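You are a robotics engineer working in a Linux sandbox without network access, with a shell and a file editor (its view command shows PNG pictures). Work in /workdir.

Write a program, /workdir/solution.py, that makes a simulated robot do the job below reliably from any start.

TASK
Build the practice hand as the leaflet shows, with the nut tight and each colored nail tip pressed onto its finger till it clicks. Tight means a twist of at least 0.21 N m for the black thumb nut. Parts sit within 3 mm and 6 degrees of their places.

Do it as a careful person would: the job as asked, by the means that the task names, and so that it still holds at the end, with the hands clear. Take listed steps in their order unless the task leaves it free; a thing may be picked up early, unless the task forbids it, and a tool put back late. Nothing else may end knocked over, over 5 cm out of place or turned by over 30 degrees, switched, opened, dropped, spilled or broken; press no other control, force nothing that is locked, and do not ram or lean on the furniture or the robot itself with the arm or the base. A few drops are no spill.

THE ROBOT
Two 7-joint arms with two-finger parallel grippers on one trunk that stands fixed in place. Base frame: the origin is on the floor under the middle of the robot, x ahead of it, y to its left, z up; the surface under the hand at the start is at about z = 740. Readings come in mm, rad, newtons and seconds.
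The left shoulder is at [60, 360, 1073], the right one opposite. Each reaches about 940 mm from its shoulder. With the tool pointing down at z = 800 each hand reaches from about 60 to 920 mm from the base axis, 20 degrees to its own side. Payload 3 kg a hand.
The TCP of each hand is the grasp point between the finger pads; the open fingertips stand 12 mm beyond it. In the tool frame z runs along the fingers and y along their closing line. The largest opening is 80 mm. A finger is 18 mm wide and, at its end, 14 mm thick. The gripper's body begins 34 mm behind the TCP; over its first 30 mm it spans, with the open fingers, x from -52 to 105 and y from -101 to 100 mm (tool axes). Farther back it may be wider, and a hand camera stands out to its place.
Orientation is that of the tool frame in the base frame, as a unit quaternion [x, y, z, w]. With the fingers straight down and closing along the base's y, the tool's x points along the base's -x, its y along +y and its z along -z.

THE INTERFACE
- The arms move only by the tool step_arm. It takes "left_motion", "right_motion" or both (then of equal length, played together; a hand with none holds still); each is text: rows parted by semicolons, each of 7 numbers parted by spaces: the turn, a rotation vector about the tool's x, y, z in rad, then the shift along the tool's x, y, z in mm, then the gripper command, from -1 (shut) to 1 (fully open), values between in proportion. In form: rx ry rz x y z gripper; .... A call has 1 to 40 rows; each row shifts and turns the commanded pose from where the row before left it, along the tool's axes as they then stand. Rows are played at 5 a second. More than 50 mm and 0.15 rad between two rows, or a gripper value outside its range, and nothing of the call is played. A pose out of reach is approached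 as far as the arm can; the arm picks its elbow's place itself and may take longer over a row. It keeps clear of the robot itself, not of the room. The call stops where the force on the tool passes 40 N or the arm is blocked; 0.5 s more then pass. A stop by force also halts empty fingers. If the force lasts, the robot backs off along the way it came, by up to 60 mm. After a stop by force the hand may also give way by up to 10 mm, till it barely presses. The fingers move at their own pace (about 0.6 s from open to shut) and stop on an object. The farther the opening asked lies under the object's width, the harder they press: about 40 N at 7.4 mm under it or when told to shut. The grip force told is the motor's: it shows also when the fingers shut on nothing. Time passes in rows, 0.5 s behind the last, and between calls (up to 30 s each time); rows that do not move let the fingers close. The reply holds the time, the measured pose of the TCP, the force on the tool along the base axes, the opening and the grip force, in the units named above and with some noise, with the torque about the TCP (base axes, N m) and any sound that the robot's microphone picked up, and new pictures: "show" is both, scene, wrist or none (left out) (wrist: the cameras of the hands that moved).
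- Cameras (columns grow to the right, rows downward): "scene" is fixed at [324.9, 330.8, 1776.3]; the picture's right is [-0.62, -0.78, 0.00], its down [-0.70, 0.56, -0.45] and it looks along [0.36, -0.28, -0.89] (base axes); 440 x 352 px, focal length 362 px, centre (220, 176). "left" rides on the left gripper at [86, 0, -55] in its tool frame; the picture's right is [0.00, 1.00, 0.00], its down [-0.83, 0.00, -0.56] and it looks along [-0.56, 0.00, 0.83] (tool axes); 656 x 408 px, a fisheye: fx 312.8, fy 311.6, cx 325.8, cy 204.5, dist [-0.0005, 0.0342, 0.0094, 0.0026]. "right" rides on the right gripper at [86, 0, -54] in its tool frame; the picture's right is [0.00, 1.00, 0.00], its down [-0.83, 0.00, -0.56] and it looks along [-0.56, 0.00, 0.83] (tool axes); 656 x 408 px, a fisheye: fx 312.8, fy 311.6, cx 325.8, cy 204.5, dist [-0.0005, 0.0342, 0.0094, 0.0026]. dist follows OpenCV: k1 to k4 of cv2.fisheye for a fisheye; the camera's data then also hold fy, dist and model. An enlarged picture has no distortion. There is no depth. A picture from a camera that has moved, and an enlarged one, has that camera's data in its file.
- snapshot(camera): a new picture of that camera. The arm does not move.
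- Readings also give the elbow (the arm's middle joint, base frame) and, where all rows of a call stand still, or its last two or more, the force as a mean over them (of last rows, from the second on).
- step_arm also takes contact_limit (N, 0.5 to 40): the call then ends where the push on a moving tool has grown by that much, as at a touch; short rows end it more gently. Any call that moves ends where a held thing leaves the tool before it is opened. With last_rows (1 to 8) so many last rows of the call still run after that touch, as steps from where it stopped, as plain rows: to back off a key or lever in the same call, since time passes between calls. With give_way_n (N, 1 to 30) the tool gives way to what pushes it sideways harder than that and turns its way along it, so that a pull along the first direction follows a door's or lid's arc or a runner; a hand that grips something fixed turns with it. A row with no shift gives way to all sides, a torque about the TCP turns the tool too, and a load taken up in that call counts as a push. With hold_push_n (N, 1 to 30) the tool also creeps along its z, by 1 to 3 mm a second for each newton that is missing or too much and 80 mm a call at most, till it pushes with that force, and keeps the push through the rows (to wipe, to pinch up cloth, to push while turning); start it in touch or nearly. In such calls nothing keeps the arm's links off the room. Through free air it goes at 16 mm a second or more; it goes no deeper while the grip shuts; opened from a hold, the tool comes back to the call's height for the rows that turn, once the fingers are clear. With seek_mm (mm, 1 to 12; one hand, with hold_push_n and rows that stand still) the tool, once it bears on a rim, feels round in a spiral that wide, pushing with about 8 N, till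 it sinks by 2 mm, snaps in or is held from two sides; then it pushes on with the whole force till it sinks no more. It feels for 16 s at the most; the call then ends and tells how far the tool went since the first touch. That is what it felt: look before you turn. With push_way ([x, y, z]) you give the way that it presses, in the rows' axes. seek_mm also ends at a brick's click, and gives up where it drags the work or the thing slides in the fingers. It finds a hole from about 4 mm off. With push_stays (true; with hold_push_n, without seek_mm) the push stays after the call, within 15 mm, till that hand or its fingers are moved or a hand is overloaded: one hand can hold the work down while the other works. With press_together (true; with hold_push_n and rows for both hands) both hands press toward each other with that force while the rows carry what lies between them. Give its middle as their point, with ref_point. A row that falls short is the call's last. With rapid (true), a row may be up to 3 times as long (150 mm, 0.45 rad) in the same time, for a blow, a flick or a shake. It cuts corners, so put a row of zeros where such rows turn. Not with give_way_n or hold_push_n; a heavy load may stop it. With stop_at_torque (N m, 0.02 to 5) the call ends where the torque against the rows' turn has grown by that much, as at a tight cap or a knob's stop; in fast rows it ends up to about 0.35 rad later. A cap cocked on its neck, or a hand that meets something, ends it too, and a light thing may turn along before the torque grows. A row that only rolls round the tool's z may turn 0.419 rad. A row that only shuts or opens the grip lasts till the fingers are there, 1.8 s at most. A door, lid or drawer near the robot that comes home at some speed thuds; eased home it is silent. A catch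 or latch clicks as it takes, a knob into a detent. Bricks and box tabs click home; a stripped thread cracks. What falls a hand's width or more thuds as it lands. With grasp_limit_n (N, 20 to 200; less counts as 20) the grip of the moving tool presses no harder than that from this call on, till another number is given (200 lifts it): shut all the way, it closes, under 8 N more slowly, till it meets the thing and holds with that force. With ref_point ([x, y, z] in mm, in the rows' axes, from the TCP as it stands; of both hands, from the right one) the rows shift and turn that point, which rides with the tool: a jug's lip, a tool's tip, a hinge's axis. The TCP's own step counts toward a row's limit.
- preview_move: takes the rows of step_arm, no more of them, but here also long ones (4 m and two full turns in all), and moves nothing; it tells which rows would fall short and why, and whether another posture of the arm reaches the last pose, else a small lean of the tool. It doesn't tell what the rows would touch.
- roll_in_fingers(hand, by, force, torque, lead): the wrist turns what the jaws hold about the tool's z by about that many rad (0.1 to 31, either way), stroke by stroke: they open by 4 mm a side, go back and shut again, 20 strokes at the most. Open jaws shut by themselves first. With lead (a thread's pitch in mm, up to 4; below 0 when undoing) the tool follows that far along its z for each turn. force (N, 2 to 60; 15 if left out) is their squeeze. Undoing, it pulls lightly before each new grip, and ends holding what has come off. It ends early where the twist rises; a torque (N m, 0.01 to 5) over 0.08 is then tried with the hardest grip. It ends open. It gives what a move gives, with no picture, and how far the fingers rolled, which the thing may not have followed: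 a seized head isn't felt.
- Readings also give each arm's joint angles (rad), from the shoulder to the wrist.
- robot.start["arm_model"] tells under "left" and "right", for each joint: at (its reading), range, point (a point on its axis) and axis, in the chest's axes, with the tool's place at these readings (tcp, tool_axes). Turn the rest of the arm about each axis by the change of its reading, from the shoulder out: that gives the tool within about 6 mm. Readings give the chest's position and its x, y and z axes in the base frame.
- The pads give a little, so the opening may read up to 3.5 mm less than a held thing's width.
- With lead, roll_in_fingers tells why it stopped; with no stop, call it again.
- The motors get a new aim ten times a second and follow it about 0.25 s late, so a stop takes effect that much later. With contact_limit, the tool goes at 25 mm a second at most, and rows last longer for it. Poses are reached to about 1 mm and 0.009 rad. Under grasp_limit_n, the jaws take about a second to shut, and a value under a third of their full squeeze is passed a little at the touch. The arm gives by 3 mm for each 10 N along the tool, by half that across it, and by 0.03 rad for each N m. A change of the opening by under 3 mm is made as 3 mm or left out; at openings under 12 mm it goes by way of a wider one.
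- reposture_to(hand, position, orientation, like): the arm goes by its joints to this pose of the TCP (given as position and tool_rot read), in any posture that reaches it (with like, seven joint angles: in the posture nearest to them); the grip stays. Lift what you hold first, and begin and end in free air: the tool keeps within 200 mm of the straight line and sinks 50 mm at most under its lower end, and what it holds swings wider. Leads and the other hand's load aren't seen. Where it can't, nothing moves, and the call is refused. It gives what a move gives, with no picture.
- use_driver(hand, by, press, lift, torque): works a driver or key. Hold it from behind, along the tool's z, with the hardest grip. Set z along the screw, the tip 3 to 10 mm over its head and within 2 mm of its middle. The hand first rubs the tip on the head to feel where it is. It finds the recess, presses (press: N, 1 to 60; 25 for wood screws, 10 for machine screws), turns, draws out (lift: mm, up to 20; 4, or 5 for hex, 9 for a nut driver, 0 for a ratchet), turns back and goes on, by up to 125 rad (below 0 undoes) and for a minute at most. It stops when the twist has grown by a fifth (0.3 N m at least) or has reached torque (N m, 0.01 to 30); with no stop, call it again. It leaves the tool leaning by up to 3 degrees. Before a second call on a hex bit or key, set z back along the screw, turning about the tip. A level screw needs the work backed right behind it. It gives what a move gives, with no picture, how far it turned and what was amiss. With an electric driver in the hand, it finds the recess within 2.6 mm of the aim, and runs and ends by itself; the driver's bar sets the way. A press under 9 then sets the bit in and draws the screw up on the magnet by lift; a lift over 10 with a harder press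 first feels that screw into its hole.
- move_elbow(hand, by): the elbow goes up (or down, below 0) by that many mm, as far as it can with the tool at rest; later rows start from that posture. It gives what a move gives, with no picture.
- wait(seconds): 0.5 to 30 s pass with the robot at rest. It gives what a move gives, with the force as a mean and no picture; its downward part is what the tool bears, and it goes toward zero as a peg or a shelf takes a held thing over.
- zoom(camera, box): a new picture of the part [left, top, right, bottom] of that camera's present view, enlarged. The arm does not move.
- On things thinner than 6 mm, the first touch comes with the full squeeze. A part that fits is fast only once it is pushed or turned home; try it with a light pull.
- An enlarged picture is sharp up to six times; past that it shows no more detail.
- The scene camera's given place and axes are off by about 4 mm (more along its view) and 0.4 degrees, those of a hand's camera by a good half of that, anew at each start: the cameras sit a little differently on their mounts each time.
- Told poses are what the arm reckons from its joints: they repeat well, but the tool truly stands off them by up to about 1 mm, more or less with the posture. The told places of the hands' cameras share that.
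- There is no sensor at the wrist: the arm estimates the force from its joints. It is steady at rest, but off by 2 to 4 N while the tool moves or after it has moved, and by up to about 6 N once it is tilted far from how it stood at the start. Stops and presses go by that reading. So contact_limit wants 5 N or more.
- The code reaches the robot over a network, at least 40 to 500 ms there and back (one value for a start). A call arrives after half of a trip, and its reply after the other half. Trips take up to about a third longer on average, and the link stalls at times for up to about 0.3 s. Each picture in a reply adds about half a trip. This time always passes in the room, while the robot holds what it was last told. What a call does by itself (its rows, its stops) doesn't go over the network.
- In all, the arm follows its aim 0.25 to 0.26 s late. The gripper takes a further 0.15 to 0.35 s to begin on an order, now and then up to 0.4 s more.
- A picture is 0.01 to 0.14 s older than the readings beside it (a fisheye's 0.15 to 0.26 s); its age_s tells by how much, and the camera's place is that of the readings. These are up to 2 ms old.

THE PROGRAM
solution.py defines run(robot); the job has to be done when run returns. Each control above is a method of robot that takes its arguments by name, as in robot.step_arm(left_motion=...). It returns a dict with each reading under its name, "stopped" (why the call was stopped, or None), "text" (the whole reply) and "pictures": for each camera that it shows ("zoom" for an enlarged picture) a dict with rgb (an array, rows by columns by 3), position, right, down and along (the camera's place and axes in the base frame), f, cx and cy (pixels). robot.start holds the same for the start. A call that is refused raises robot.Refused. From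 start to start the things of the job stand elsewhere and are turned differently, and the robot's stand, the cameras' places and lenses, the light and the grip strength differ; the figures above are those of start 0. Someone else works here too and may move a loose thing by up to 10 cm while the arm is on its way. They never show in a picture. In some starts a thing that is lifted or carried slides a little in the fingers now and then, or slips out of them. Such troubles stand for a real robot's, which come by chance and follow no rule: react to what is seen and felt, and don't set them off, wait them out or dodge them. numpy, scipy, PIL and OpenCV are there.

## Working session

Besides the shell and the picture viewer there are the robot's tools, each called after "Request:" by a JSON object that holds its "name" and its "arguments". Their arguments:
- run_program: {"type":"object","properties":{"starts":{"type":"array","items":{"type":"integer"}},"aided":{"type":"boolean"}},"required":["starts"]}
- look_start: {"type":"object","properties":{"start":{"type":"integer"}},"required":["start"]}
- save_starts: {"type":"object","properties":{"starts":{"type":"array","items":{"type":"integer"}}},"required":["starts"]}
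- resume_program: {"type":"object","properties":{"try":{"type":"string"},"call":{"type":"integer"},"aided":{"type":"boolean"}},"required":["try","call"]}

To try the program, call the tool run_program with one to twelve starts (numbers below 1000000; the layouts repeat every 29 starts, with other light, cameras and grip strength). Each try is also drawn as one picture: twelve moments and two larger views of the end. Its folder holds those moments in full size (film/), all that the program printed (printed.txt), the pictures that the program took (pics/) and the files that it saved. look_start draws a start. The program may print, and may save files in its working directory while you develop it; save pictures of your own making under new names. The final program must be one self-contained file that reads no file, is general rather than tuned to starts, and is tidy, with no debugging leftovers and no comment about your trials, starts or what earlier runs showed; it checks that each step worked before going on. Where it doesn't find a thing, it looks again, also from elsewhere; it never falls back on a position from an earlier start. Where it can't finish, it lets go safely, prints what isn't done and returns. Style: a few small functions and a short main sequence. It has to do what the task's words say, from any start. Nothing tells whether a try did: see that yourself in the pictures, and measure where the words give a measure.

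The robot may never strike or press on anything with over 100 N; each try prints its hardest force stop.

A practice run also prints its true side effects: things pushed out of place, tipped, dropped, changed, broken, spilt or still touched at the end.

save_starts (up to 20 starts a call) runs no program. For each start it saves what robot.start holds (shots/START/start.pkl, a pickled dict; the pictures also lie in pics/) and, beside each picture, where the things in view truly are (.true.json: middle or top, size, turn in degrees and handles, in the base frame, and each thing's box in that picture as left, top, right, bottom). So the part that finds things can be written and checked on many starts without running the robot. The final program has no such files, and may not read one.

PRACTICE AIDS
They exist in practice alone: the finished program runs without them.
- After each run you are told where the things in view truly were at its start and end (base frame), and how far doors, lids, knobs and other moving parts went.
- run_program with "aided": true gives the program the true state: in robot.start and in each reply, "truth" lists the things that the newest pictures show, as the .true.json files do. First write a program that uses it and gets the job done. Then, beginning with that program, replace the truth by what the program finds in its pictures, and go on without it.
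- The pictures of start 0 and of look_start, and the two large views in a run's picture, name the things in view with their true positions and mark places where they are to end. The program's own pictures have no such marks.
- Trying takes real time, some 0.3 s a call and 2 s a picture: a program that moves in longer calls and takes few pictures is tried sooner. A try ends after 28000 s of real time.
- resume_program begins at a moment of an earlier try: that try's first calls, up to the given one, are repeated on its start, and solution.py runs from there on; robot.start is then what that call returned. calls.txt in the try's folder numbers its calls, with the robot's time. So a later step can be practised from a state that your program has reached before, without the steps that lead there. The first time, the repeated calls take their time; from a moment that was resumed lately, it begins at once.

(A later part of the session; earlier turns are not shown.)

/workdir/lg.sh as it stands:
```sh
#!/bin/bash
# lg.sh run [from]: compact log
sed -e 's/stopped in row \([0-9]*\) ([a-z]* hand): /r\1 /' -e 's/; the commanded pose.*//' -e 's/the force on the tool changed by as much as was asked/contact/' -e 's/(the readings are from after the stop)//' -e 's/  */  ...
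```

Request:
{"name": "run_program", "arguments": {"starts": [29,30,31,32,33,34,35,36,37,38,39,40], "aided": true}}

```text
start 29: the program ran to its end; ended at 1184 s after 489 calls; force stops 0; side effects: none; picture: runs/031_start29/film.png
truly, at the start (base frame, mm): practice hand palm middle [651.0, 340.0, 749.0], turned -58.0 degrees; practice hand cover middle [454.0, 380.0, 746.0], turned 32.0 degrees; practice thumb middle [714.0, -290.0, 749.0], turned -86.0 degrees; practice index finger middle [836.0, -197.0, 749.0], turned 58.0 degrees; practice middle finger middle [476.0, 71.0, 749.0], turned 111.0 degrees; practice ring finger middle [648.0, -68.0, 749.0], turned 35.0 degrees; practice little finger middle [518.0, -66.0, 749.0], turned -120.0 degrees; black thumb nut middle [627.0, 461.0, 748.0], turned -142.0 degrees; teal nail tip middle [768.0, 325.0, 762.0], turned -90.0 degrees; red nail tip middle [768.0, 460.0, 762.0], turned -90.0 degrees; pink nail tip middle [768.0, 370.0, 762.0], turned -90.0 degrees; purple nail tip middle [768.0, 280.0, 762.0], turned -90.0 degrees; orange nail tip middle [768.0, 415.0, 762.0], turned -90.0 degrees
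truly, at the end (base frame, mm): practice hand palm middle [695.0, 110.0, 771.0], turned -89.0 degrees; practice hand cover middle [694.0, 109.0, 786.0], turned -90.0 degrees; practice thumb middle [671.0, 165.0, 775.0], turned -144.0 degrees; practice index finger middle [623.0, 152.0, 775.0], turned -112.0 degrees; practice middle finger middle [616.0, 122.0, 775.0], turned -96.0 degrees; practice ring finger middle [620.0, 92.0, 775.0], turned -79.0 degrees; practice little finger middle [631.0, 66.0, 775.0], turned -62.0 degrees; black thumb nut middle [691.0, 110.0, 801.0], turned -30.0 degrees; teal nail tip middle [652.0, 196.0, 782.0], turned -143.0 degrees; red nail tip middle [582.0, 166.0, 782.0], turned -113.0 degrees; pink nail tip middle [569.0, 127.0, 782.0], turned -95.0 degrees; purple nail tip middle [577.0, 85.0, 782.0], turned -79.0 degrees; orange nail tip middle [596.0, 51.0, 782.0], turned -63.0 degrees
palm: something is in the way of the jaws; looking for it again
palm: it slipped out of the jaws; looking for it again
thumb: it slipped out of the jaws; looking for it again
ring: it slipped out of the jaws; looking for it again
cover: it slipped out of the jaws; looking for it again
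nut: it slipped out of the jaws; looking for it again

start 30: the program ran to its end; ended at 1591 s after 682 calls; force stops 0; side effects: none; picture: runs/031_start30/film.png
truly, at the start (base frame, mm): practice hand palm middle [551.0, 94.0, 749.0], turned 6.0 degrees; practice hand cover middle [666.0, 377.0, 746.0], turned -15.0 degrees; practice thumb middle [856.0, -60.0, 749.0], turned -10.0 degrees; practice index finger middle [593.0, -258.0, 749.0], turned -13.0 degrees; practice middle finger middle [860.0, -430.0, 749.0], turned 63.0 degrees; practice ring finger middle [847.0, -167.0, 749.0], turned 172.0 degrees; practice little finger middle [467.0, -301.0, 749.0], turned 138.0 degrees; black thumb nut middle [644.0, 122.0, 748.0], turned -122.0 degrees; teal nail tip middle [823.0, 156.0, 762.0], turned -101.0 degrees; red nail tip middle [849.0, 289.0, 762.0], turned -101.0 degrees; pink nail tip middle [832.0, 200.0, 762.0], turned -101.0 degrees; purple nail tip middle [815.0, 112.0, 762.0], turned -101.0 degrees; orange nail tip middle [840.0, 245.0, 762.0], turned -101.0 degrees; nail tip holder middle [833.0, 200.0, 751.0], turned -101.0 degrees
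truly, at the end (base frame, mm): practice hand palm middle [745.0, -91.0, 771.0], turned -89.0 degrees; practice hand cover middle [744.0, -91.0, 786.0], turned -90.0 degrees; practice thumb middle [721.0, -35.0, 775.0], turned -145.0 degrees; practice index finger middle [672.0, -49.0, 775.0], turned -112.0 degrees; practice middle finger middle [665.0, -79.0, 775.0], turned -95.0 degrees; practice ring finger middle [670.0, -108.0, 775.0], turned -79.0 degrees; practice little finger middle [680.0, -134.0, 775.0], turned -64.0 degrees; black thumb nut middle [741.0, -90.0, 801.0], turned 12.0 degrees; teal nail tip middle [702.0, -3.0, 782.0], turned -145.0 degrees; red nail tip middle [631.0, -34.0, 782.0], turned -112.0 degrees; pink nail tip middle [619.0, -74.0, 782.0], turned -94.0 degrees; purple nail tip middle [626.0, -116.0, 782.0], turned -80.0 degrees; orange nail tip middle [644.0, -147.0, 782.0], turned -66.0 degrees
palm: it slipped out of the jaws; looking for it again
thumb: it slipped out of the jaws; looking for it again
thumb: it has been moved; looking for it again
cover: it slipped out of the jaws; looking for it again
nut: it slipped out of the jaws; looking for it again
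teal: it slipped out of the jaws; looking for it again

start 31: the program ran to its end; ended at 1334 s after 533 calls; force stops 0; side effects: none; picture: runs/031_start31/film.png
truly, at the start (base frame, mm): practice hand palm middle [631.0, 260.0, 749.0], turned 112.0 degrees; practice hand cover middle [627.0, 445.0, 746.0], turned 23.0 degrees; practice thumb middle [687.0, -191.0, 749.0], turned -88.0 degrees; practice index finger middle [654.0, -417.0, 749.0], turned -76.0 degrees; practice middle finger middle [839.0, -287.0, 749.0], turned -42.0 degrees; practice ring finger middle [660.0, -118.0, 749.0], turned -56.0 degrees; practice little finger middle [645.0, -296.0, 749.0], turned 139.0 degrees; black thumb nut middle [840.0, 479.0, 748.0], turned 25.0 degrees; teal nail tip middle [793.0, 234.0, 762.0], turned -92.0 degrees; red nail tip middle [797.0, 369.0, 762.0], turned -92.0 degrees; pink nail tip middle [794.0, 279.0, 762.0], turned -92.0 degrees; purple nail tip middle [792.0, 189.0, 762.0], turned -92.0 degrees; orange nail tip middle [796.0, 324.0, 762.0], turned -92.0 degrees; nail tip holder middle [796.0, 279.0, 751.0], turned -92.0 degrees
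truly, at the end (base frame, mm): practice hand palm middle [745.0, 10.0, 771.0], turned -91.0 degrees; practice hand cover middle [745.0, 10.0, 786.0], turned -90.0 degrees; practice thumb middle [725.0, 68.0, 775.0], turned -150.0 degrees; practice index finger middle [674.0, 53.0, 775.0], turned -112.0 degrees; practice middle finger middle [667.0, 24.0, 775.0], turned -97.0 degrees; practice ring finger middle [670.0, -5.0, 775.0], turned -81.0 degrees; practice little finger middle [680.0, -33.0, 775.0], turned -64.0 degrees; black thumb nut middle [741.0, 10.0, 801.0], turned 48.0 degrees; teal nail tip middle [709.0, 100.0, 782.0], turned -149.0 degrees; red nail tip middle [633.0, 67.0, 782.0], turned -112.0 degrees; pink nail tip middle [620.0, 29.0, 782.0], turned -97.0 degrees; purple nail tip middle [626.0, -11.0, 782.0], turned -81.0 degrees; orange nail tip middle [644.0, -46.0, 782.0], turned -65.0 degrees
palm: it slipped out of the jaws; looking for it again
index: it has been moved; looking for it again
cover: it slipped out of the jaws; looking for it again
nut: it slipped out of the jaws; looking for it again
nut: it slipped out of the jaws; looking for it again
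pink: it slipped out of the jaws; looking for it again

start 32: the program ran to its end; ended at 1306 s after 512 calls; force stops 0; side effects: none; picture: runs/031_start32/film.png
truly, at the start (base frame, mm): practice hand palm middle [434.0, 287.0, 749.0], turned -8.0 degrees; practice hand cover middle [417.0, 431.0, 746.0], turned 174.0 degrees; practice thumb middle [561.0, -388.0, 749.0], turned 10.0 degrees; practice index finger middle [714.0, -257.0, 749.0], turned 101.0 degrees; practice middle finger middle [469.0, -241.0, 749.0], turned 21.0 degrees; practice ring finger middle [681.0, -133.0, 749.0], turned -8.0 degrees; practice little finger middle [572.0, -232.0, 749.0], turned -7.0 degrees; black thumb nut middle [849.0, 385.0, 748.0], turned 91.0 degrees; teal nail tip middle [675.0, 337.0, 762.0], turned -84.0 degrees; red nail tip middle [662.0, 471.0, 762.0], turned -84.0 degrees; pink nail tip middle [671.0, 381.0, 762.0], turned -84.0 degrees; purple nail tip middle [680.0, 292.0, 762.0], turned -84.0 degrees; orange nail tip middle [667.0, 426.0, 762.0], turned -84.0 degrees; leaflet middle [920.0, -59.0, 873.0], turned -92.0 degrees; nail tip holder middle [673.0, 382.0, 751.0], turned -84.0 degrees
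truly, at the end (base frame, mm): practice hand palm middle [645.0, 60.0, 771.0], turned -90.0 degrees; practice hand cover middle [644.0, 60.0, 786.0], turned -90.0 degrees; practice thumb middle [624.0, 117.0, 775.0], turned -150.0 degrees; practice index finger middle [573.0, 103.0, 775.0], turned -112.0 degrees; practice middle finger middle [566.0, 73.0, 775.0], turned -96.0 degrees; practice ring finger middle [570.0, 43.0, 775.0], turned -79.0 degrees; practice little finger middle [580.0, 16.0, 775.0], turned -64.0 degrees; black thumb nut middle [641.0, 60.0, 801.0], turned -133.0 degrees; teal nail tip middle [608.0, 150.0, 782.0], turned -149.0 degrees; red nail tip middle [532.0, 117.0, 782.0], turned -113.0 degrees; pink nail tip middle [520.0, 77.0, 782.0], turned -96.0 degrees; purple nail tip middle [527.0, 36.0, 782.0], turned -80.0 degrees; orange nail tip middle [545.0, 2.0, 782.0], turned -64.0 degrees; nail tip holder middle [673.0, 381.0, 751.0], turned -84.0 degrees
index: it slipped out of the jaws; looking for it again
thumb: it slipped out of the jaws; looking for it again
ring: it has been moved; looking for it again
cover: it slipped out of the jaws; looking for it again
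nut: it slipped out of the jaws; looking for it again
purple: it slipped out of the jaws; looking for it again
pink: it slipped out of the jaws; looking for it again

start 33: the program ran to its end; ended at 386 s after 179 calls; force stops 0; side effects: none; picture: runs/031_start33/film.png
truly, at the start (base frame, mm): practice hand palm middle [627.0, 140.0, 749.0], turned -122.0 degrees; practice hand cover middle [609.0, 302.0, 746.0], turned -154.0 degrees; practice thumb middle [636.0, -228.0, 749.0], turned 166.0 degrees; practice index finger middle [807.0, -131.0, 749.0], turned 35.0 degrees; practice middle finger middle [552.0, -275.0, 749.0], turned 12.0 degrees; practice ring finger middle [794.0, -407.0, 749.0], turned 170.0 degrees; practice little finger middle [515.0, -404.0, 749.0], turned -109.0 degrees; black thumb nut middle [686.0, 440.0, 748.0], turned 108.0 degrees; teal nail tip middle [804.0, 180.0, 762.0], turned -101.0 degrees; red nail tip middle [830.0, 313.0, 762.0], turned -101.0 degrees; pink nail tip middle [813.0, 224.0, 762.0], turned -101.0 degrees; purple nail tip middle [796.0, 136.0, 762.0], turned -101.0 degrees; orange nail tip middle [822.0, 268.0, 762.0], turned -101.0 degrees; nail tip holder middle [815.0, 224.0, 751.0], turned -101.0 degrees
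truly, at the end (base frame, mm): practice hand palm middle [695.0, -41.0, 771.0], turned -90.0 degrees; practice hand cover middle [609.0, 302.0, 746.0], turned -154.0 degrees; practice thumb middle [636.0, -228.0, 749.0], turned 166.0 degrees; practice index finger middle [768.0, -258.0, 749.0], turned 6.0 degrees; practice middle finger middle [552.0, -275.0, 749.0], turned 12.0 degrees; practice ring finger middle [794.0, -407.0, 749.0], turned 170.0 degrees; practice little finger middle [515.0, -404.0, 749.0], turned -109.0 degrees; black thumb nut middle [686.0, 440.0, 748.0], turned 108.0 degrees; teal nail tip middle [804.0, 180.0, 762.0], turned -101.0 degrees; red nail tip middle [830.0, 313.0, 762.0], turned -101.0 degrees; pink nail tip middle [813.0, 224.0, 762.0], turned -101.0 degrees; purple nail tip middle [796.0, 136.0, 762.0], turned -101.0 degrees; orange nail tip middle [822.0, 268.0, 762.0], turned -101.0 degrees
palm: it slipped out of the jaws; looking for it again
index: it has been moved; looking for it again
FAILED index Failed('it is nowhere to be seen') @ run:1559 > insist:1423 > build_in:1394 > pick:1257 > find:928

start 34: the program ran to its end; ended at 1226 s after 444 calls; force stops 0; side effects: none; picture: runs/031_start34/film.png
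truly, at the start (base frame, mm): practice hand palm middle [611.0, 450.0, 749.0], turned -86.0 degrees; practice hand cover middle [557.0, 304.0, 746.0], turned -53.0 degrees; practice thumb middle [762.0, -287.0, 749.0], turned -4.0 degrees; practice index finger middle [435.0, -386.0, 749.0], turned 62.0 degrees; practice middle finger middle [620.0, -292.0, 749.0], turned -5.0 degrees; practice ring finger middle [739.0, -181.0, 749.0], turned 135.0 degrees; practice little finger middle [677.0, -528.0, 749.0], turned -25.0 degrees; black thumb nut middle [483.0, 182.0, 748.0], turned 15.0 degrees; teal nail tip middle [790.0, 167.0, 762.0], turned -89.0 degrees; red nail tip middle [788.0, 302.0, 762.0], turned -89.0 degrees; pink nail tip middle [789.0, 212.0, 762.0], turned -89.0 degrees; purple nail tip middle [790.0, 122.0, 762.0], turned -89.0 degrees; orange nail tip middle [789.0, 257.0, 762.0], turned -89.0 degrees; nail tip holder middle [791.0, 212.0, 751.0], turned -89.0 degrees
truly, at the end (base frame, mm): practice hand palm middle [695.0, -40.0, 771.0], turned -90.0 degrees; practice hand cover middle [695.0, -41.0, 786.0], turned -90.0 degrees; practice thumb middle [674.0, 17.0, 775.0], turned -148.0 degrees; practice index finger middle [623.0, 3.0, 775.0], turned -112.0 degrees; practice middle finger middle [616.0, -27.0, 775.0], turned -95.0 degrees; practice ring finger middle [619.0, -56.0, 775.0], turned -80.0 degrees; practice little finger middle [630.0, -83.0, 775.0], turned -63.0 degrees; black thumb nut middle [691.0, -40.0, 801.0], turned -150.0 degrees; teal nail tip middle [657.0, 49.0, 782.0], turned -148.0 degrees; red nail tip middle [582.0, 17.0, 782.0], turned -112.0 degrees; pink nail tip middle [570.0, -23.0, 782.0], turned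 -96.0 degrees; purple nail tip middle [576.0, -63.0, 782.0], turned -81.0 degrees; orange nail tip middle [596.0, -97.0, 782.0], turned -65.0 degrees
thumb: it slipped out of the jaws; looking for it again
cover: it slipped out of the jaws; looking for it again
nut: it slipped out of the jaws; looking for it again
pink: it slipped out of the jaws; looking for it again

start 35: the program ran to its end; ended at 2128 s after 842 calls; force stops 2, the hardest at 40 N; side effects: none; picture: runs/031_start35/film.png
truly, at the start (base frame, mm): practice hand palm middle [847.0, 301.0, 749.0], turned -90.0 degrees; practice hand cover middle [620.0, 372.0, 746.0], turned -56.0 degrees; practice thumb middle [798.0, 111.0, 749.0], turned 46.0 degrees; practice index finger middle [473.0, -44.0, 749.0], turned -62.0 degrees; practice middle finger middle [554.0, -340.0, 749.0], turned 143.0 degrees; practice ring finger middle [588.0, -206.0, 749.0], turned -124.0 degrees; practice little finger middle [786.0, -133.0, 749.0], turned 76.0 degrees; black thumb nut middle [749.0, 438.0, 748.0], turned 171.0 degrees; teal nail tip middle [736.0, 234.0, 762.0], turned -97.0 degrees; red nail tip middle [753.0, 368.0, 762.0], turned -97.0 degrees; pink nail tip middle [741.0, 278.0, 762.0], turned -97.0 degrees; purple nail tip middle [730.0, 189.0, 762.0], turned -97.0 degrees; orange nail tip middle [747.0, 323.0, 762.0], turned -97.0 degrees; nail tip holder middle [743.0, 278.0, 751.0], turned -97.0 degrees
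truly, at the end (base frame, mm): practice hand palm middle [695.0, 10.0, 771.0], turned -91.0 degrees; practice hand cover middle [695.0, 9.0, 786.0], turned -90.0 degrees; practice thumb middle [673.0, 67.0, 775.0], turned -147.0 degrees; practice index finger middle [624.0, 53.0, 775.0], turned -112.0 degrees; practice middle finger middle [617.0, 24.0, 775.0], turned -96.0 degrees; practice ring finger middle [619.0, -5.0, 775.0], turned -80.0 degrees; practice little finger middle [629.0, -33.0, 775.0], turned -63.0 degrees; black thumb nut middle [691.0, 10.0, 801.0], turned -77.0 degrees; teal nail tip middle [656.0, 99.0, 782.0], turned -147.0 degrees; red nail tip middle [582.0, 67.0, 782.0], turned -110.0 degrees; pink nail tip middle [570.0, 28.0, 782.0], turned -96.0 degrees; purple nail tip middle [842.0, 256.0, 750.0], turned 107.0 degrees; orange nail tip middle [595.0, -47.0, 782.0], turned -64.0 degrees
palm: it slipped out of the jaws; looking for it again
index: it has been moved; looking for it again
cover: it slipped out of the jaws; looking for it again
nut: it slipped out of the jaws; looking for it again
nut: something is in the way of the jaws; looking for it again
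nut: something is in the way of the jaws; looking for it again
red: it slipped out of the jaws; looking for it again
red: it does not go in; looking for it again
teal: it slipped out of the jaws; looking for it again
orange: it slipped out of the jaws; looking for it again
orange: it slipped out of the jaws; looking for it again
purple: something is in the way of the jaws; looking for it again
purple: something is in the way of the jaws; looking for it again
FAILED purple Failed('there is no way to take it') @ run:1559 > insist:1423 > build_in:1394 > pick:1272

start 36: the program ran to its end; ended at 1545 s after 615 calls; force stops 0; side effects: none; picture: runs/031_start36/film.png
truly, at the start (base frame, mm): practice hand palm middle [672.0, 87.0, 749.0], turned -90.0 degrees; practice hand cover middle [763.0, 449.0, 746.0], turned -69.0 degrees; practice thumb middle [817.0, -254.0, 749.0], turned -173.0 degrees; practice index finger middle [486.0, -426.0, 749.0], turned -150.0 degrees; practice middle finger middle [604.0, -272.0, 749.0], turned -11.0 degrees; practice ring finger middle [710.0, -454.0, 749.0], turned 169.0 degrees; practice little finger middle [747.0, -352.0, 749.0], turned -56.0 degrees; black thumb nut middle [447.0, 303.0, 748.0], turned 151.0 degrees; teal nail tip middle [806.0, 108.0, 762.0], turned -74.0 degrees; red nail tip middle [768.0, 238.0, 762.0], turned -74.0 degrees; pink nail tip middle [793.0, 151.0, 762.0], turned -74.0 degrees; purple nail tip middle [818.0, 65.0, 762.0], turned -74.0 degrees; orange nail tip middle [780.0, 194.0, 762.0], turned -74.0 degrees; nail tip holder middle [795.0, 152.0, 751.0], turned -74.0 degrees; leaflet middle [995.0, -171.0, 873.0], turned -86.0 degrees
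truly, at the end (base frame, mm): practice hand palm middle [695.0, -90.0, 771.0], turned -90.0 degrees; practice hand cover middle [694.0, -91.0, 786.0], turned -90.0 degrees; practice thumb middle [673.0, -33.0, 775.0], turned -148.0 degrees; practice index finger middle [622.0, -47.0, 775.0], turned -112.0 degrees; practice middle finger middle [616.0, -77.0, 775.0], turned -95.0 degrees; practice ring finger middle [619.0, -106.0, 775.0], turned -79.0 degrees; practice little finger middle [630.0, -134.0, 775.0], turned -61.0 degrees; black thumb nut middle [691.0, -90.0, 801.0], turned 164.0 degrees; teal nail tip middle [656.0, -1.0, 782.0], turned -147.0 degrees; red nail tip middle [581.0, -33.0, 782.0], turned -112.0 degrees; pink nail tip middle [569.0, -72.0, 782.0], turned -96.0 degrees; purple nail tip middle [576.0, -114.0, 782.0], turned -79.0 degrees; orange nail tip middle [595.0, -149.0, 782.0], turned -63.0 degrees
palm: it slipped out of the jaws; looking for it again
cover: it slipped out of the jaws; looking for it again
nut: it slipped out of the jaws; looking for it again
red: it slipped out of the jaws; looking for it again
orange: it slipped out of the jaws; looking for it again

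start 37: the program ran to its end; ended at 1026 s after 370 calls; force stops 0; side effects: none; picture: runs/031_start37/film.png
truly, at the start (base frame, mm): practice hand palm middle [501.0, 100.0, 749.0], turned -15.0 degrees; practice hand cover middle [642.0, 333.0, 746.0], turned 34.0 degrees; practice thumb middle [604.0, -487.0, 749.0], turned -157.0 degrees; practice index finger middle [794.0, -282.0, 749.0], turned 126.0 degrees; practice middle finger middle [706.0, -224.0, 749.0], turned 1.0 degrees; practice ring finger middle [511.0, -308.0, 749.0], turned -137.0 degrees; practice little finger middle [661.0, -360.0, 749.0], turned 6.0 degrees; black thumb nut middle [747.0, 375.0, 748.0], turned 61.0 degrees; teal nail tip middle [794.0, 154.0, 762.0], turned -84.0 degrees; red nail tip middle [780.0, 288.0, 762.0], turned -84.0 degrees; pink nail tip middle [789.0, 198.0, 762.0], turned -84.0 degrees; purple nail tip middle [799.0, 109.0, 762.0], turned -84.0 degrees; orange nail tip middle [785.0, 243.0, 762.0], turned -84.0 degrees; nail tip holder middle [791.0, 199.0, 751.0], turned -84.0 degrees
truly, at the end (base frame, mm): practice hand palm middle [695.0, -40.0, 771.0], turned -91.0 degrees; practice hand cover middle [695.0, -41.0, 786.0], turned -90.0 degrees; practice thumb middle [674.0, 17.0, 775.0], turned -150.0 degrees; practice index finger middle [623.0, 4.0, 775.0], turned -113.0 degrees; practice middle finger middle [616.0, -26.0, 775.0], turned -96.0 degrees; practice ring finger middle [619.0, -55.0, 775.0], turned -81.0 degrees; practice little finger middle [629.0, -82.0, 775.0], turned -65.0 degrees; black thumb nut middle [691.0, -40.0, 801.0], turned -34.0 degrees; teal nail tip middle [659.0, 50.0, 782.0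], turned -149.0 degrees; red nail tip middle [582.0, 18.0, 782.0], turned -113.0 degrees; pink nail tip middle [569.0, -21.0, 782.0], turned -96.0 degrees; purple nail tip middle [576.0, -62.0, 782.0], turned -80.0 degrees; orange nail tip middle [594.0, -96.0, 782.0], turned -65.0 degrees
nut: it slipped out of the jaws; looking for it again
pink: it slipped out of the jaws; looking for it again

start 38: the program ran to its end; ended at 1861 s after 661 calls; force stops 2, the hardest at 40 N; side effects: none; picture: runs/031_start38/film.png
truly, at the start (base frame, mm): practice hand palm middle [500.0, 156.0, 749.0], turned 34.0 degrees; practice hand cover middle [464.0, 300.0, 746.0], turned -21.0 degrees; practice thumb middle [467.0, -228.0, 749.0], turned 14.0 degrees; practice index finger middle [640.0, -466.0, 749.0], turned -96.0 degrees; practice middle finger middle [750.0, -168.0, 749.0], turned 14.0 degrees; practice ring finger middle [722.0, -285.0, 749.0], turned 42.0 degrees; practice little finger middle [510.0, -394.0, 749.0], turned -111.0 degrees; black thumb nut middle [626.0, 89.0, 748.0], turned 68.0 degrees; teal nail tip middle [751.0, 152.0, 762.0], turned -99.0 degrees; red nail tip middle [771.0, 285.0, 762.0], turned -99.0 degrees; pink nail tip middle [757.0, 196.0, 762.0], turned -99.0 degrees; purple nail tip middle [744.0, 107.0, 762.0], turned -99.0 degrees; orange nail tip middle [764.0, 241.0, 762.0], turned -99.0 degrees; nail tip holder middle [759.0, 196.0, 751.0], turned -99.0 degrees
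truly, at the end (base frame, mm): practice hand palm middle [645.0, -90.0, 771.0], turned -90.0 degrees; practice hand cover middle [644.0, -91.0, 786.0], turned -90.0 degrees; practice thumb middle [625.0, -32.0, 775.0], turned -151.0 degrees; practice index finger middle [573.0, -48.0, 775.0], turned -110.0 degrees; practice middle finger middle [566.0, -77.0, 775.0], turned -95.0 degrees; practice ring finger middle [570.0, -106.0, 775.0], turned -79.0 degrees; practice little finger middle [580.0, -133.0, 775.0], turned -62.0 degrees; black thumb nut middle [641.0, -90.0, 801.0], turned -5.0 degrees; teal nail tip middle [610.0, 1.0, 782.0], turned -150.0 degrees; red nail tip middle [532.0, -35.0, 782.0], turned -110.0 degrees; pink nail tip middle [520.0, -72.0, 782.0], turned -96.0 degrees; purple nail tip middle [526.0, -114.0, 782.0], turned -80.0 degrees; orange nail tip middle [546.0, -148.0, 782.0], turned -63.0 degrees
palm: something is in the way of the jaws; looking for it again
index: it slipped out of the jaws; looking for it again
little: it slipped out of the jaws; looking for it again
ring: it slipped out of the jaws; looking for it again
ring: it has turned in the jaws; looking for it again
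middle: it slipped out of the jaws; looking for it again
cover: it slipped out of the jaws; looking for it again
cover: the jaws did not get it; looking for it again
nut: it slipped out of the jaws; looking for it again
orange: it slipped out of the jaws; looking for it again
orange: the jaws did not get it; looking for it again
pink: it slipped out of the jaws; looking for it again

start 39: the program ran to its end; ended at 1661 s after 638 calls; force stops 0; side effects: none; picture: runs/031_start39/film.png
truly, at the start (base frame, mm): practice hand palm middle [498.0, 152.0, 749.0], turned -96.0 degrees; practice hand cover middle [632.0, 358.0, 746.0], turned 167.0 degrees; practice thumb middle [661.0, -223.0, 749.0], turned 146.0 degrees; practice index finger middle [446.0, -338.0, 749.0], turned -103.0 degrees; practice middle finger middle [587.0, -279.0, 749.0], turned -21.0 degrees; practice ring finger middle [535.0, -172.0, 749.0], turned -107.0 degrees; practice little finger middle [773.0, -237.0, 749.0], turned -98.0 degrees; black thumb nut middle [679.0, 141.0, 748.0], turned 73.0 degrees; teal nail tip middle [802.0, 104.0, 762.0], turned -90.0 degrees; red nail tip middle [801.0, 239.0, 762.0], turned -90.0 degrees; pink nail tip middle [801.0, 149.0, 762.0], turned -90.0 degrees; purple nail tip middle [802.0, 59.0, 762.0], turned -90.0 degrees; orange nail tip middle [801.0, 194.0, 762.0], turned -90.0 degrees; nail tip holder middle [803.0, 149.0, 751.0], turned -90.0 degrees
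truly, at the end (base frame, mm): practice hand palm middle [645.0, -40.0, 771.0], turned -91.0 degrees; practice hand cover middle [645.0, -41.0, 786.0], turned -90.0 degrees; practice thumb middle [624.0, 17.0, 775.0], turned -149.0 degrees; practice index finger middle [573.0, 4.0, 775.0], turned -113.0 degrees; practice middle finger middle [566.0, -26.0, 775.0], turned -96.0 degrees; practice ring finger middle [569.0, -56.0, 775.0], turned -79.0 degrees; practice little finger middle [579.0, -83.0, 775.0], turned -62.0 degrees; black thumb nut middle [641.0, -40.0, 801.0], turned 13.0 degrees; teal nail tip middle [607.0, 50.0, 782.0], turned -148.0 degrees; red nail tip middle [533.0, 18.0, 782.0], turned -112.0 degrees; pink nail tip middle [519.0, -22.0, 782.0], turned -95.0 degrees; purple nail tip middle [525.0, -64.0, 782.0], turned -78.0 degrees; orange nail tip middle [545.0, -98.0, 782.0], turned -63.0 degrees
palm: it slipped out of the jaws; looking for it again
little: it slipped out of the jaws; looking for it again
middle: it slipped out of the jaws; looking for it again
cover: it slipped out of the jaws; looking for it again
nut: it slipped out of the jaws; looking for it again
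red: it slipped out of the jaws; looking for it again

start 40: the program ran to its end; ended at 2098 s after 852 calls; force stops 0; side effects: none; picture: runs/031_start40/film.png
truly, at the start (base frame, mm): practice hand palm middle [524.0, 139.0, 749.0], turned 7.0 degrees; practice hand cover middle [655.0, 446.0, 746.0], turned -43.0 degrees; practice thumb middle [610.0, -247.0, 749.0], turned 142.0 degrees; practice index finger middle [517.0, -524.0, 749.0], turned -111.0 degrees; practice middle finger middle [470.0, -302.0, 749.0], turned -135.0 degrees; practice ring finger middle [530.0, -396.0, 749.0], turned 125.0 degrees; practice little finger middle [732.0, -197.0, 749.0], turned -82.0 degrees; black thumb nut middle [630.0, 201.0, 748.0], turned -152.0 degrees; teal nail tip middle [735.0, 156.0, 762.0], turned -95.0 degrees; red nail tip middle [746.0, 291.0, 762.0], turned -95.0 degrees; pink nail tip middle [739.0, 201.0, 762.0], turned -95.0 degrees; purple nail tip middle [732.0, 111.0, 762.0], turned -95.0 degrees; orange nail tip middle [743.0, 246.0, 762.0], turned -95.0 degrees; nail tip holder middle [741.0, 201.0, 751.0], turned -95.0 degrees; leaflet middle [911.0, -122.0, 873.0], turned -94.0 degrees
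truly, at the end (base frame, mm): practice hand palm middle [645.0, -90.0, 771.0], turned -89.0 degrees; practice hand cover middle [645.0, -91.0, 786.0], turned -89.0 degrees; practice thumb middle [622.0, -34.0, 775.0], turned -145.0 degrees; practice index finger middle [573.0, -49.0, 775.0], turned -111.0 degrees; practice middle finger middle [566.0, -79.0, 775.0], turned -95.0 degrees; practice ring finger middle [570.0, -108.0, 775.0], turned -78.0 degrees; practice little finger middle [581.0, -135.0, 775.0], turned -62.0 degrees; black thumb nut middle [641.0, -90.0, 801.0], turned 154.0 degrees; teal nail tip middle [757.0, -35.0, 744.0], turned -37.0 degrees; red nail tip middle [532.0, -35.0, 782.0], turned -111.0 degrees; pink nail tip middle [519.0, -75.0, 782.0], turned -95.0 degrees; purple nail tip middle [527.0, -116.0, 782.0], turned -79.0 degrees; orange nail tip middle [546.0, -149.0, 782.0], turned -63.0 degrees
little: it has been moved; looking for it again
palm: it slipped out of the jaws; looking for it again
ring: it slipped out of the jaws; looking for it again
cover: it slipped out of the jaws; looking for it again
cover: it has been moved; looking for it again
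nut: it slipped out of the jaws; looking for it again
red: it slipped out of the jaws; looking for it again
teal: it slipped out of the jaws; looking for it again
teal: it slipped out of the jaws; looking for it again
teal: it slipped out of the jaws; looking for it again
teal: it has been moved; looking for it again
FAILED teal Failed('there is no way to take it') @ run:1559 > insist:1423 > build_in:1394 > pick:1272
orange: it slipped out of the jaws; looking for it again
```

```bash
cd /workdir; ./lg.sh 031_start33 23 | head -150
```

```text
[13] ===== fetch_out index
[17] best v7 index of 3 at [ 794.04 -109.62 740.59 -0. 0. 124.61] sup 0.97
[17] TRANSFER index right roll 0 grip [-28. 0. 14. 0. 0. 0.] there [ 0. 0. 0. 0. -0. 0.] open 32
[19] fit v8 index moved [-0.94 -0.71 -0.3 0. -0. -0.08] at [ 795.15 -109.99 740.28 -0. 0. 124.53] sup 0.95
[21] right cl9 t 56.3 [811.4, -132.8, 753.9] F [0.7, 1.3, 1.6] w 31.4 STOP None {}
[22] fit v9 index moved [ 0.77 0. -0.48 0. 0. 0.01] at [ 794.72 -109.36 739.81 -0. 0. 124.54] sup 0.94
[22] TRUTH index mine-true [ 0.74 -1.2 -0.34] yaw -0.5 tilt 0 true [807.0, -131.0, 749.0] 35.0 [740.0, 758.0]
[24] ASIDE index [ 688.83 -280.34 740.21 0. 0. 120. ] roll 0 drop 0.0
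[26] right cl6 t 66.8 [704.1, -305.5, 753.7] F [0.4, 1.5, -0.1] w 16.5 STOP r9 contact
[26] down -0.604142692295909 gap -0.7
[28] ===== fetch_out thumb
[28] ===== fetch_out little
[28] ===== fetch_out ring
[28] ===== fetch_out middle
[28] ===== fetch_out cover
[28] ===== fetch_out nut
[28] ===== build_in palm
[29] ELBOW right [20.9, -241.0, 1375.2] [-0.853, -0.572, 0.63, 2.473, 0.354, 1.168, -0.45]
[30] now [-9.9, -396.9, 1390.1] [0.18, -0.478, -0.298, 2.485, -0.15, 1.119, -0.026] [459.7, -419.8, 1089.8] None
[33] best v10 palm of 9 at [579.98 318.84 739.73 0. 0. 25.46] sup 0.14
[34] best v11 palm of 9 at [ 637.21 296.38 740.01 0. -0. -153.73] sup 0.11
[37] best v12 palm of 9 at [623.98 141.3 740.31 -0. -0. -32.19] sup 0.99
[40] fit v13 palm moved [-0.49 0.22 -1.03 0. -0. -0.16] at [623.68 141.75 739.28 -0. -0. -32.35] sup 0.98
[42] right cl9 t 102.2 [652.1, 124.9, 755.5] F [-0.1, 1.4, 1.6] w 61.5 STOP None {}
[43] fit v14 palm moved [-0.67 0.18 0.28 -0. -0. 0.07] at [623.21 142.26 739.57 -0. -0.01 -32.28] sup 0.96
[43] TRUTH palm mine-true [-0.41 0.12 -0.93] yaw -0.3 tilt 0 true [627.0, 140.0, 749.0] -122.0 [740.0, 758.0]
[43] correct [-0.99 -0.26 1.07]
[44] right cl7 t 103.9 [651.7, 124.2, 756.8] F [0.2, 2.3, -1.8] w 61.5 STOP None {}
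[47] INJECT palm far 13 [637.3 -24.75 815.97 0. -0.34 -2.29]
[48] LOST palm it slipped out of the jaws
[53] best v15 palm of 9 at [609.96 -22.98 765.71 -0.21 0.06 7.77] sup 0.99
[53] best v15 palm of 1 at [609.95 -23. 765.73 -0.22 0.06 7.77] sup 0.98
[53] best v15 palm of 1 at [610.05 -22.81 765.5 -0. 0. 7.77] sup 0.98
[55] fit v16 palm moved [-0.29 -0.2 0.41 -0.22 0.06 -0.04] at [609.8 -23.04 765.91 -0.22 0.04 7.73] sup 0.99
[55] gap -0.8 [-0.22 0.06 -0.04]
[55] EXAMINE palm [609.51 -23.43 766.61 -0. 0. 7.77] sup 0.98 0.99 []
[55] TRUTH palm mine-true [ 0.47 -0.89 0.11] yaw -0.2 tilt 0 true [613.0, -22.0, 775.0] -82.0 [766.0, 784.0]
[57] fit v17 palm moved [ 0.13 0.95 -1.12 -0. -0. -0.1 ] at [609.51 -22.47 765.49 -0. -0. 7.67] sup 0.99
[59] right cl9 t 137.9 [641.8, -18.0, 782.7] F [0.5, 2.7, -0.3] w 62.0 STOP None {}
[60] fit v18 palm moved [-0.11 0.07 0.29 -0. -0. 0.05] at [609.4 -22.42 765.78 -0. -0. 7.72] sup 0.97
[60] TRUTH palm mine-true [ 0.36 0.12 -0.72] yaw -0.3 tilt 0 true [613.0, -22.0, 775.0] -82.0 [766.0, 784.0]
[64] fit v19 stand moved [ 0.41 0.22 -0.3 -0.01 -0. -0.05] at [691.92 -40.27 761.91 -0.05 -0.07 -0.12] sup 0.85
[64] best v19 palm of 3 at [643.82 -40.32 815.3 -0.21 4.89 0.49] sup 0.30
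[64] best v19 palm of 25 at [643.65 -40.73 805.61 0.2 -2.98 -0.29] sup 0.98
[64] measure palm slid [-0.72 0.07 -7.88 -0.02 2.97 0.01] sup 0.98
[64] TRUTH palm mine-true [ 1.2 0.22 -0.69] yaw -0.3 tilt 3 true [646.0, -41.0, 815.0] -90.0 [803.0, 826.0]
[66] right cl9 t 151.6 [724.2, -40.2, 833.0] F [0.0, 2.2, -1.1] w 50.0 STOP None {}
[67] circled [ 2.27 0.01 41.28 0.28 0.16 0.02] [-2.6, 2.3, -2.0]
[68] right cl9 t 160.5 [724.8, -40.5, 820.9] F [-0.7, 1.2, 1.6] w 50.0 STOP None {}
[69] circled [ 1.42 0.09 28.31 0.28 0.16 0.02] [0.5, 3.3, -1.4]
[70] right cl7 t 172.0 [724.4, -40.5, 786.5] F [-0.5, 1.5, 2.2] w 50.0 STOP None {}
[70] lower palm 1.4 left [ 0.26 0.26 -0.27 0.17 0.16 0.02] held [ 31.45 0.08 -26.48 -4.67 -0.03 -179.93]
[71] fit v20 stand moved [-0.22 -0.14 -0.91 -0. -0.02 -0.15] at [691.7 -40.41 761. -0.05 -0.08 -0.27] sup 0.84
[71] best v20 palm of 3 at [691.56 -40.61 761.5 -0.24 -0.23 -0.13] sup 0.99
[71] measure palm slid [ 0.15 -0. -0.07 0.01 0. -0. ] sup 0.99
[71] TRUTH palm mine-true [ 0.52 0.42 -0.99] yaw -0.1 tilt 0 true [695.0, -41.0, 771.0] -90.0 [762.0, 780.0]
[71] off [-0.14 -0.2 0.5 -0.19 -0.15 0.14]
[75] fit v21 stand moved [ 0.17 0.18 0.19 -0.01 -0.01 0.12] at [691.87 -40.23 761.2 -0.05 -0.09 -0.15] sup 0.96
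[75] fit v21 palm moved [-0.19 -0.45 0.37 -0.07 -0.13 -0.01] at [691.67 -40.68 761.56 -0.13 -0.22 -0.16] sup 0.99
[75] palm OFF [-0.19 -0.45 0.37 -0.07 -0.13 -0.01] sup 0.99
[75] TRUTH palm mine-true [ 0.64 0.33 -0.92] yaw -0.2 tilt 0 true [695.0, -41.0, 771.0] -90.0 [762.0, 780.0]
[75] STATE palm
[75] ===== build_in index
[78] best v22 index of 3 at [ 689.06 -280.44 740.88 -0. 0. 120.04] sup 0.95
[80] fit v23 index moved [ 0.41 -0.77 0.21 0. 0. -0.07] at [ 689.53 -279.7 741.09 -0. 0. 119.98] sup 0.98
[82] right cl9 t 194.1 [703.5, -304.0, 755.5] F [-0.4, -0.6, 2.2] w 31.2 STOP None {}
[83] fit v24 index moved [ 0.67 4.7 0.03 -0. 0. -3.18] at [ 685.12 -281.46 741.12 -0. 0. 116.8 ] sup 0.04
[83] TRUTH index mine-true [-73.05 -47.85 0.97] yaw 20.8 tilt 0 true [768.0, -258.0, 749.0] 6.0 [740.0, 758.0]
[83] LOST index it has been moved
[88] best v25 index of 3 at [ 767.4 -233.49 740.53 0.27 -0.31 96.8 ] sup 0.91
[88] best v25 index of 3 at [ 758.21 -238.97 746.6 23.97 33.32 85.71] sup 0.54
[88] best v25 index of 3 at [ 759.99 -234.76 749.01 70.56 78.77 76.2 ] sup 0.66
[88] best v25 index of 3 at [ 760.52 -234.7 750.43 77.8 87.06 71.37] sup 0.56
[88] best v25 index of 3 at [ 769.16 -235.61 756.87 124.57 123.18 4.5 ] sup 0.39
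[88] best v25 index of 3 at [ 777.21 -233.78 753.27 -120.59 -106.74 33.1 ] sup 0.44
[88] best v25 index of 3 at [ 776.28 -237.11 747.78 -69.32 -50.16 75.19] sup 0.40
[88] best v25 index of 3 at [ 769.3 -233.56 741.46 -10.19 -12.62 95.52] sup 0.62
[88] best v25 index of 1 at [ 767.4 -233.49 740.52 0.28 -0.29 96.8 ] sup 0.90
[88] best v25 index of 1 at [ 757.45 -239.55 747.34 24.14 33.98 85.02] sup 0.54
[88] best v25 index of 1 at [ 759.63 -234.88 749.27 70.58 78.94 78.58] sup 0.66
[88] best v25 index of 1 at [ 759.29 -235.2 750. 72.05 80.67 78.33] sup 0.66
[88] best v25 index of 1 at [ 768.74 -235.74 756.78 124.34 119.66 2.45] sup 0.43
[88] best v25 index of 1 at [ 776.21 -233.39 752.46 -124.13 -112.52 28.12] sup 0.45
[88] best v25 index of 1 at [ 776.42 -237.5 747.85 -70.32 -49.73 74.76] sup 0.44
[88] best v25 index of 1 at [ 767.69 -233.26 740.26 0.09 -0.46 96.76] sup 0.89
[88] best v25 index of 1 at [ 767.35 -233.59 740.58 0. -0. 96.45] sup 0.89
[90] fit v26 index moved [ 0.16 0.39 0.7 -0.36 0.43 -0.49] at [ 766.94 -233.48 741.27 -0.63 0.02 95.96] sup 0.94
[90] gap 0.5 [-0.36 0.43 -0.49]
[90] EXAMINE index [ 768.63 -232.75 739.2 0. -0. 96.45] sup 0.89 0.94 []
[90] TRUTH index mine-true [ 1.37 -1.03 -0.95] yaw 0.5 tilt 0 true [768.0, -258.0, 749.0] 6.0 [740.0, 758.0]
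[95] best v27 index of 3 at [ 767.64 -232.66 740.58 -0.95 -0.09 96.07] sup 0.98
[95] best v27 index of 3 at [ 763. -233.52 738.61 30.11 39.01 89.61] sup 0.47
[95] best v27 index of 3 at [ 757.37 -232.89 748.34 59.06 70.23 79.52] sup 0.47
[95] best v27 index of 3 at [ 762.49 -236.31 753.56 97.67 109. 50.18] sup 0.59
[95] best v27 index of 3 at [ 768.2 -229.83 756.15 120.65 128.33 1.35] sup 0.42
[95] best v27 index of 3 at [ 775.12 -234.3 755.73 -87.54 -101.67 44.19] sup 0.39
[95] best v27 index of 3 at [ 776.87 -233.23 749.49 -59.18 -78.03 67.59] sup 0.48
[95] best v27 index of 3 at [ 771.71 -231.92 744.31 -20.86 -25.79 92.27] sup 0.62
[95] best v27 index of 1 at [ 767.75 -232.73 740.28 -1.13 0.07 96. ] sup 0.98
[95] best v27 index of 1 at [ 763.19 -233.99 738.17 21.69 29.68 93.79] sup 0.42
[95] best v27 index of 1 at [ 756.75 -234.91 748.19 58.36 67.62 84.37] sup 0.43
[95] best v27 index of 1 at [ 762.59 -236.55 753.15 97.33 108.54 50.76] sup 0.60
[95] best v27 index of 1 at [ 768.39 -231.21 755.99 121.33 130.83 2.27] sup 0.40
[95] best v27 index of 1 at [ 775.25 -234.59 755.74 -78.03 -94.83 52.24] sup 0.37
[95] best v27 index of 1 at [ 776.85 -233.22 749.83 -63.51 -77.72 67.82] sup 0.40
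[95] best v27 index of 1 at [ 771.46 -231.91 744.56 -20.27 -25.04 92.47] sup 0.59
[95] best v27 index of 1 at [ 767.25 -232.51 741.3 -0. 0. 96.3 ] sup 0.97
[97] fit v28 index moved [-0.7 -0.46 -1.61 -0.29 0.94 -0.31] at [ 767.78 -233.16 739.69 -1.01 0.46 95.99] sup 0.96
[97] gap 1.5 [-0.29 0.94 -0.31]
[97] EXAMINE index [ 768.07 -233.05 739.2 -0. 0. 96.3 ] sup 0.97 0.96 []
[97] TRUTH index mine-true [ 0.74 -1.33 -0.95] yaw 0.3 tilt 0 true [768.0, -258.0, 749.0] 6.0 [740.0, 758.0]
[102] best v29 index of 3 at [ 767.63 -232.88 740.86 -0.8 -0.38 96.17] sup 0.97
[102] best v29 index of 3 at [ 760.12 -233.04 746.76 24.31 24.09 97.92] sup 0.48
[102] best v29 index of 3 at [ 756. -230.63 753.73 50.96 56.21 86.59] sup 0.52
[102] best v29 index of 3 at [ 762.61 -231.32 758.72 105.73 117.63 33.17] sup 0.55
[102] best v29 index of 3 at [ 762.99 -230.65 764.43 114.71 127.71 22.39] sup 0.51
[102] best v29 index of 3 at [ 773.14 -230.11 760.73 -78.28 -97.95 47.92] sup 0.44
[102] best v29 index of 3 at [ 775.15 -230.79 755.03 -70.37 -82.34 64.01] sup 0.42
[102] best v29 index of 3 at [ 771.75 -232.04 745.73 -22.26 -28.45 91.73] sup 0.60
[102] best v29 index of 1 at [ 767.86 -233.03 740.18 -1.11 -0.01 96.04] sup 0.98
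[102] best v29 index of 1 at [ 760.14 -233.1 746.64 24.4 24.27 97.87] sup 0.48
[102] best v29 index of 1 at [ 756.46 -232.38 753.49 51.48 53.33 89.42] sup 0.51
[102] best v29 index of 1 at [ 762.08 -234.11 758.63 103.87 116.12 41.58] sup 0.61
[102] best v29 index of 1 at [ 762.87 -232.65 765.02 115.06 129.55 25.54] sup 0.48
[102] best v29 index of 1 at [ 773.27 -232.92 760.89 -70.53 -90.23 56.57] sup 0.36
[102] best v29 index of 1 at [ 775.42 -232.3 754.75 -69.41 -83.72 62.69] sup 0.44
[102] best v29 index of 1 at [ 771.29 -232.09 745.15 -19.44 -25.08 92.59] sup 0.60
[102] best v29 index of 1 at [ 767.37 -232.82 741.18 -0. 0. 96.31] sup 0.98
[104] fit v30 index moved [ 0.16 -0.29 -1.43 -0.24 0.97 -0.33] at [ 767.64 -232.63 739.75 -1. 0.53 95.98] sup 0.98
[104] gap -0.4 [-0.24 0.97 -0.33]
[104] EXAMINE index [ 768.11 -233.34 739.2 -0. 0. 96.31] sup 0.98 0.98 []
[104] TRUTH index mine-true [ 0.78 -1.62 -0.95] yaw 0.3 tilt 0 true [768.0, -258.0, 749.0] 6.0 [740.0, 758.0]
[112] best v31 index of 3 at [ 767.44 -233.09 740.93 -0.09 -0.09 96.36] sup 0.94
[112] best v31 index of 3 at [ 762.61 -233.99 742.84 20.75 22.84 95.63] sup 0.63
[112] best v31 index of 3 at [ 760.55 -234.1 750.23 78.79 88.34 65.19] sup 0.67
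[112] best v31 index of 3 at [ 759.42 -235.46 754.91 87.62 98.08 65.57] sup 0.66
[112] best v31 index of 3 at [ 769.49 -233.33 755.35 121.94 130.65 6.25] sup 0.44
[112] best v31 index of 3 at [ 774.13 -231.22 754.54 -91.81 -112.14 33.01] sup 0.48
[112] best v31 index of 3 at [ 774.95 -232.82 749.92 -49.93 -56.63 79.47] sup 0.44
[112] best v31 index of 3 at [ 771.29 -232.97 746.15 -23.56 -30.85 91.26] sup 0.51
[112] best v31 index of 1 at [ 767.43 -233.06 740.9 0.04 -0.07 96.43] sup 0.93
[112] best v31 index of 1 at [ 762.72 -233.91 742.8 20.22 21.73 96.06] sup 0.64
[112] best v31 index of 1 at [ 760.58 -234.12 750.68 80.36 89.93 64.35] sup 0.67
[112] best v31 index of 1 at [ 759.04 -235.53 754.68 85.85 95.95 68.38] sup 0.67
[112] best v31 index of 1 at [ 770.06 -233.28 755.16 -122.11 -131.09 -3.6 ] sup 0.44
[112] best v31 index of 1 at [ 774.19 -231.18 754.32 -91.38 -112.45 32.63] sup 0.45
[112] best v31 index of 1 at [ 773.49 -232.62 748.25 -36.78 -44.83 85.83] sup 0.48
[112] best v31 index of 1 at [ 770.69 -233.65 747.36 -24. -31.07 91.11] sup 0.54
[112] best v31 index of 1 at [ 767.41 -233.09 740.92 0. -0. 96.39] sup 0.94
[114] fit v32 index moved [ 0.39 -0.07 0. -0.57 0.86 -0.59] at [ 767.44 -232.69 740.93 -1.15 0.17 95.79] sup 0.99
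```

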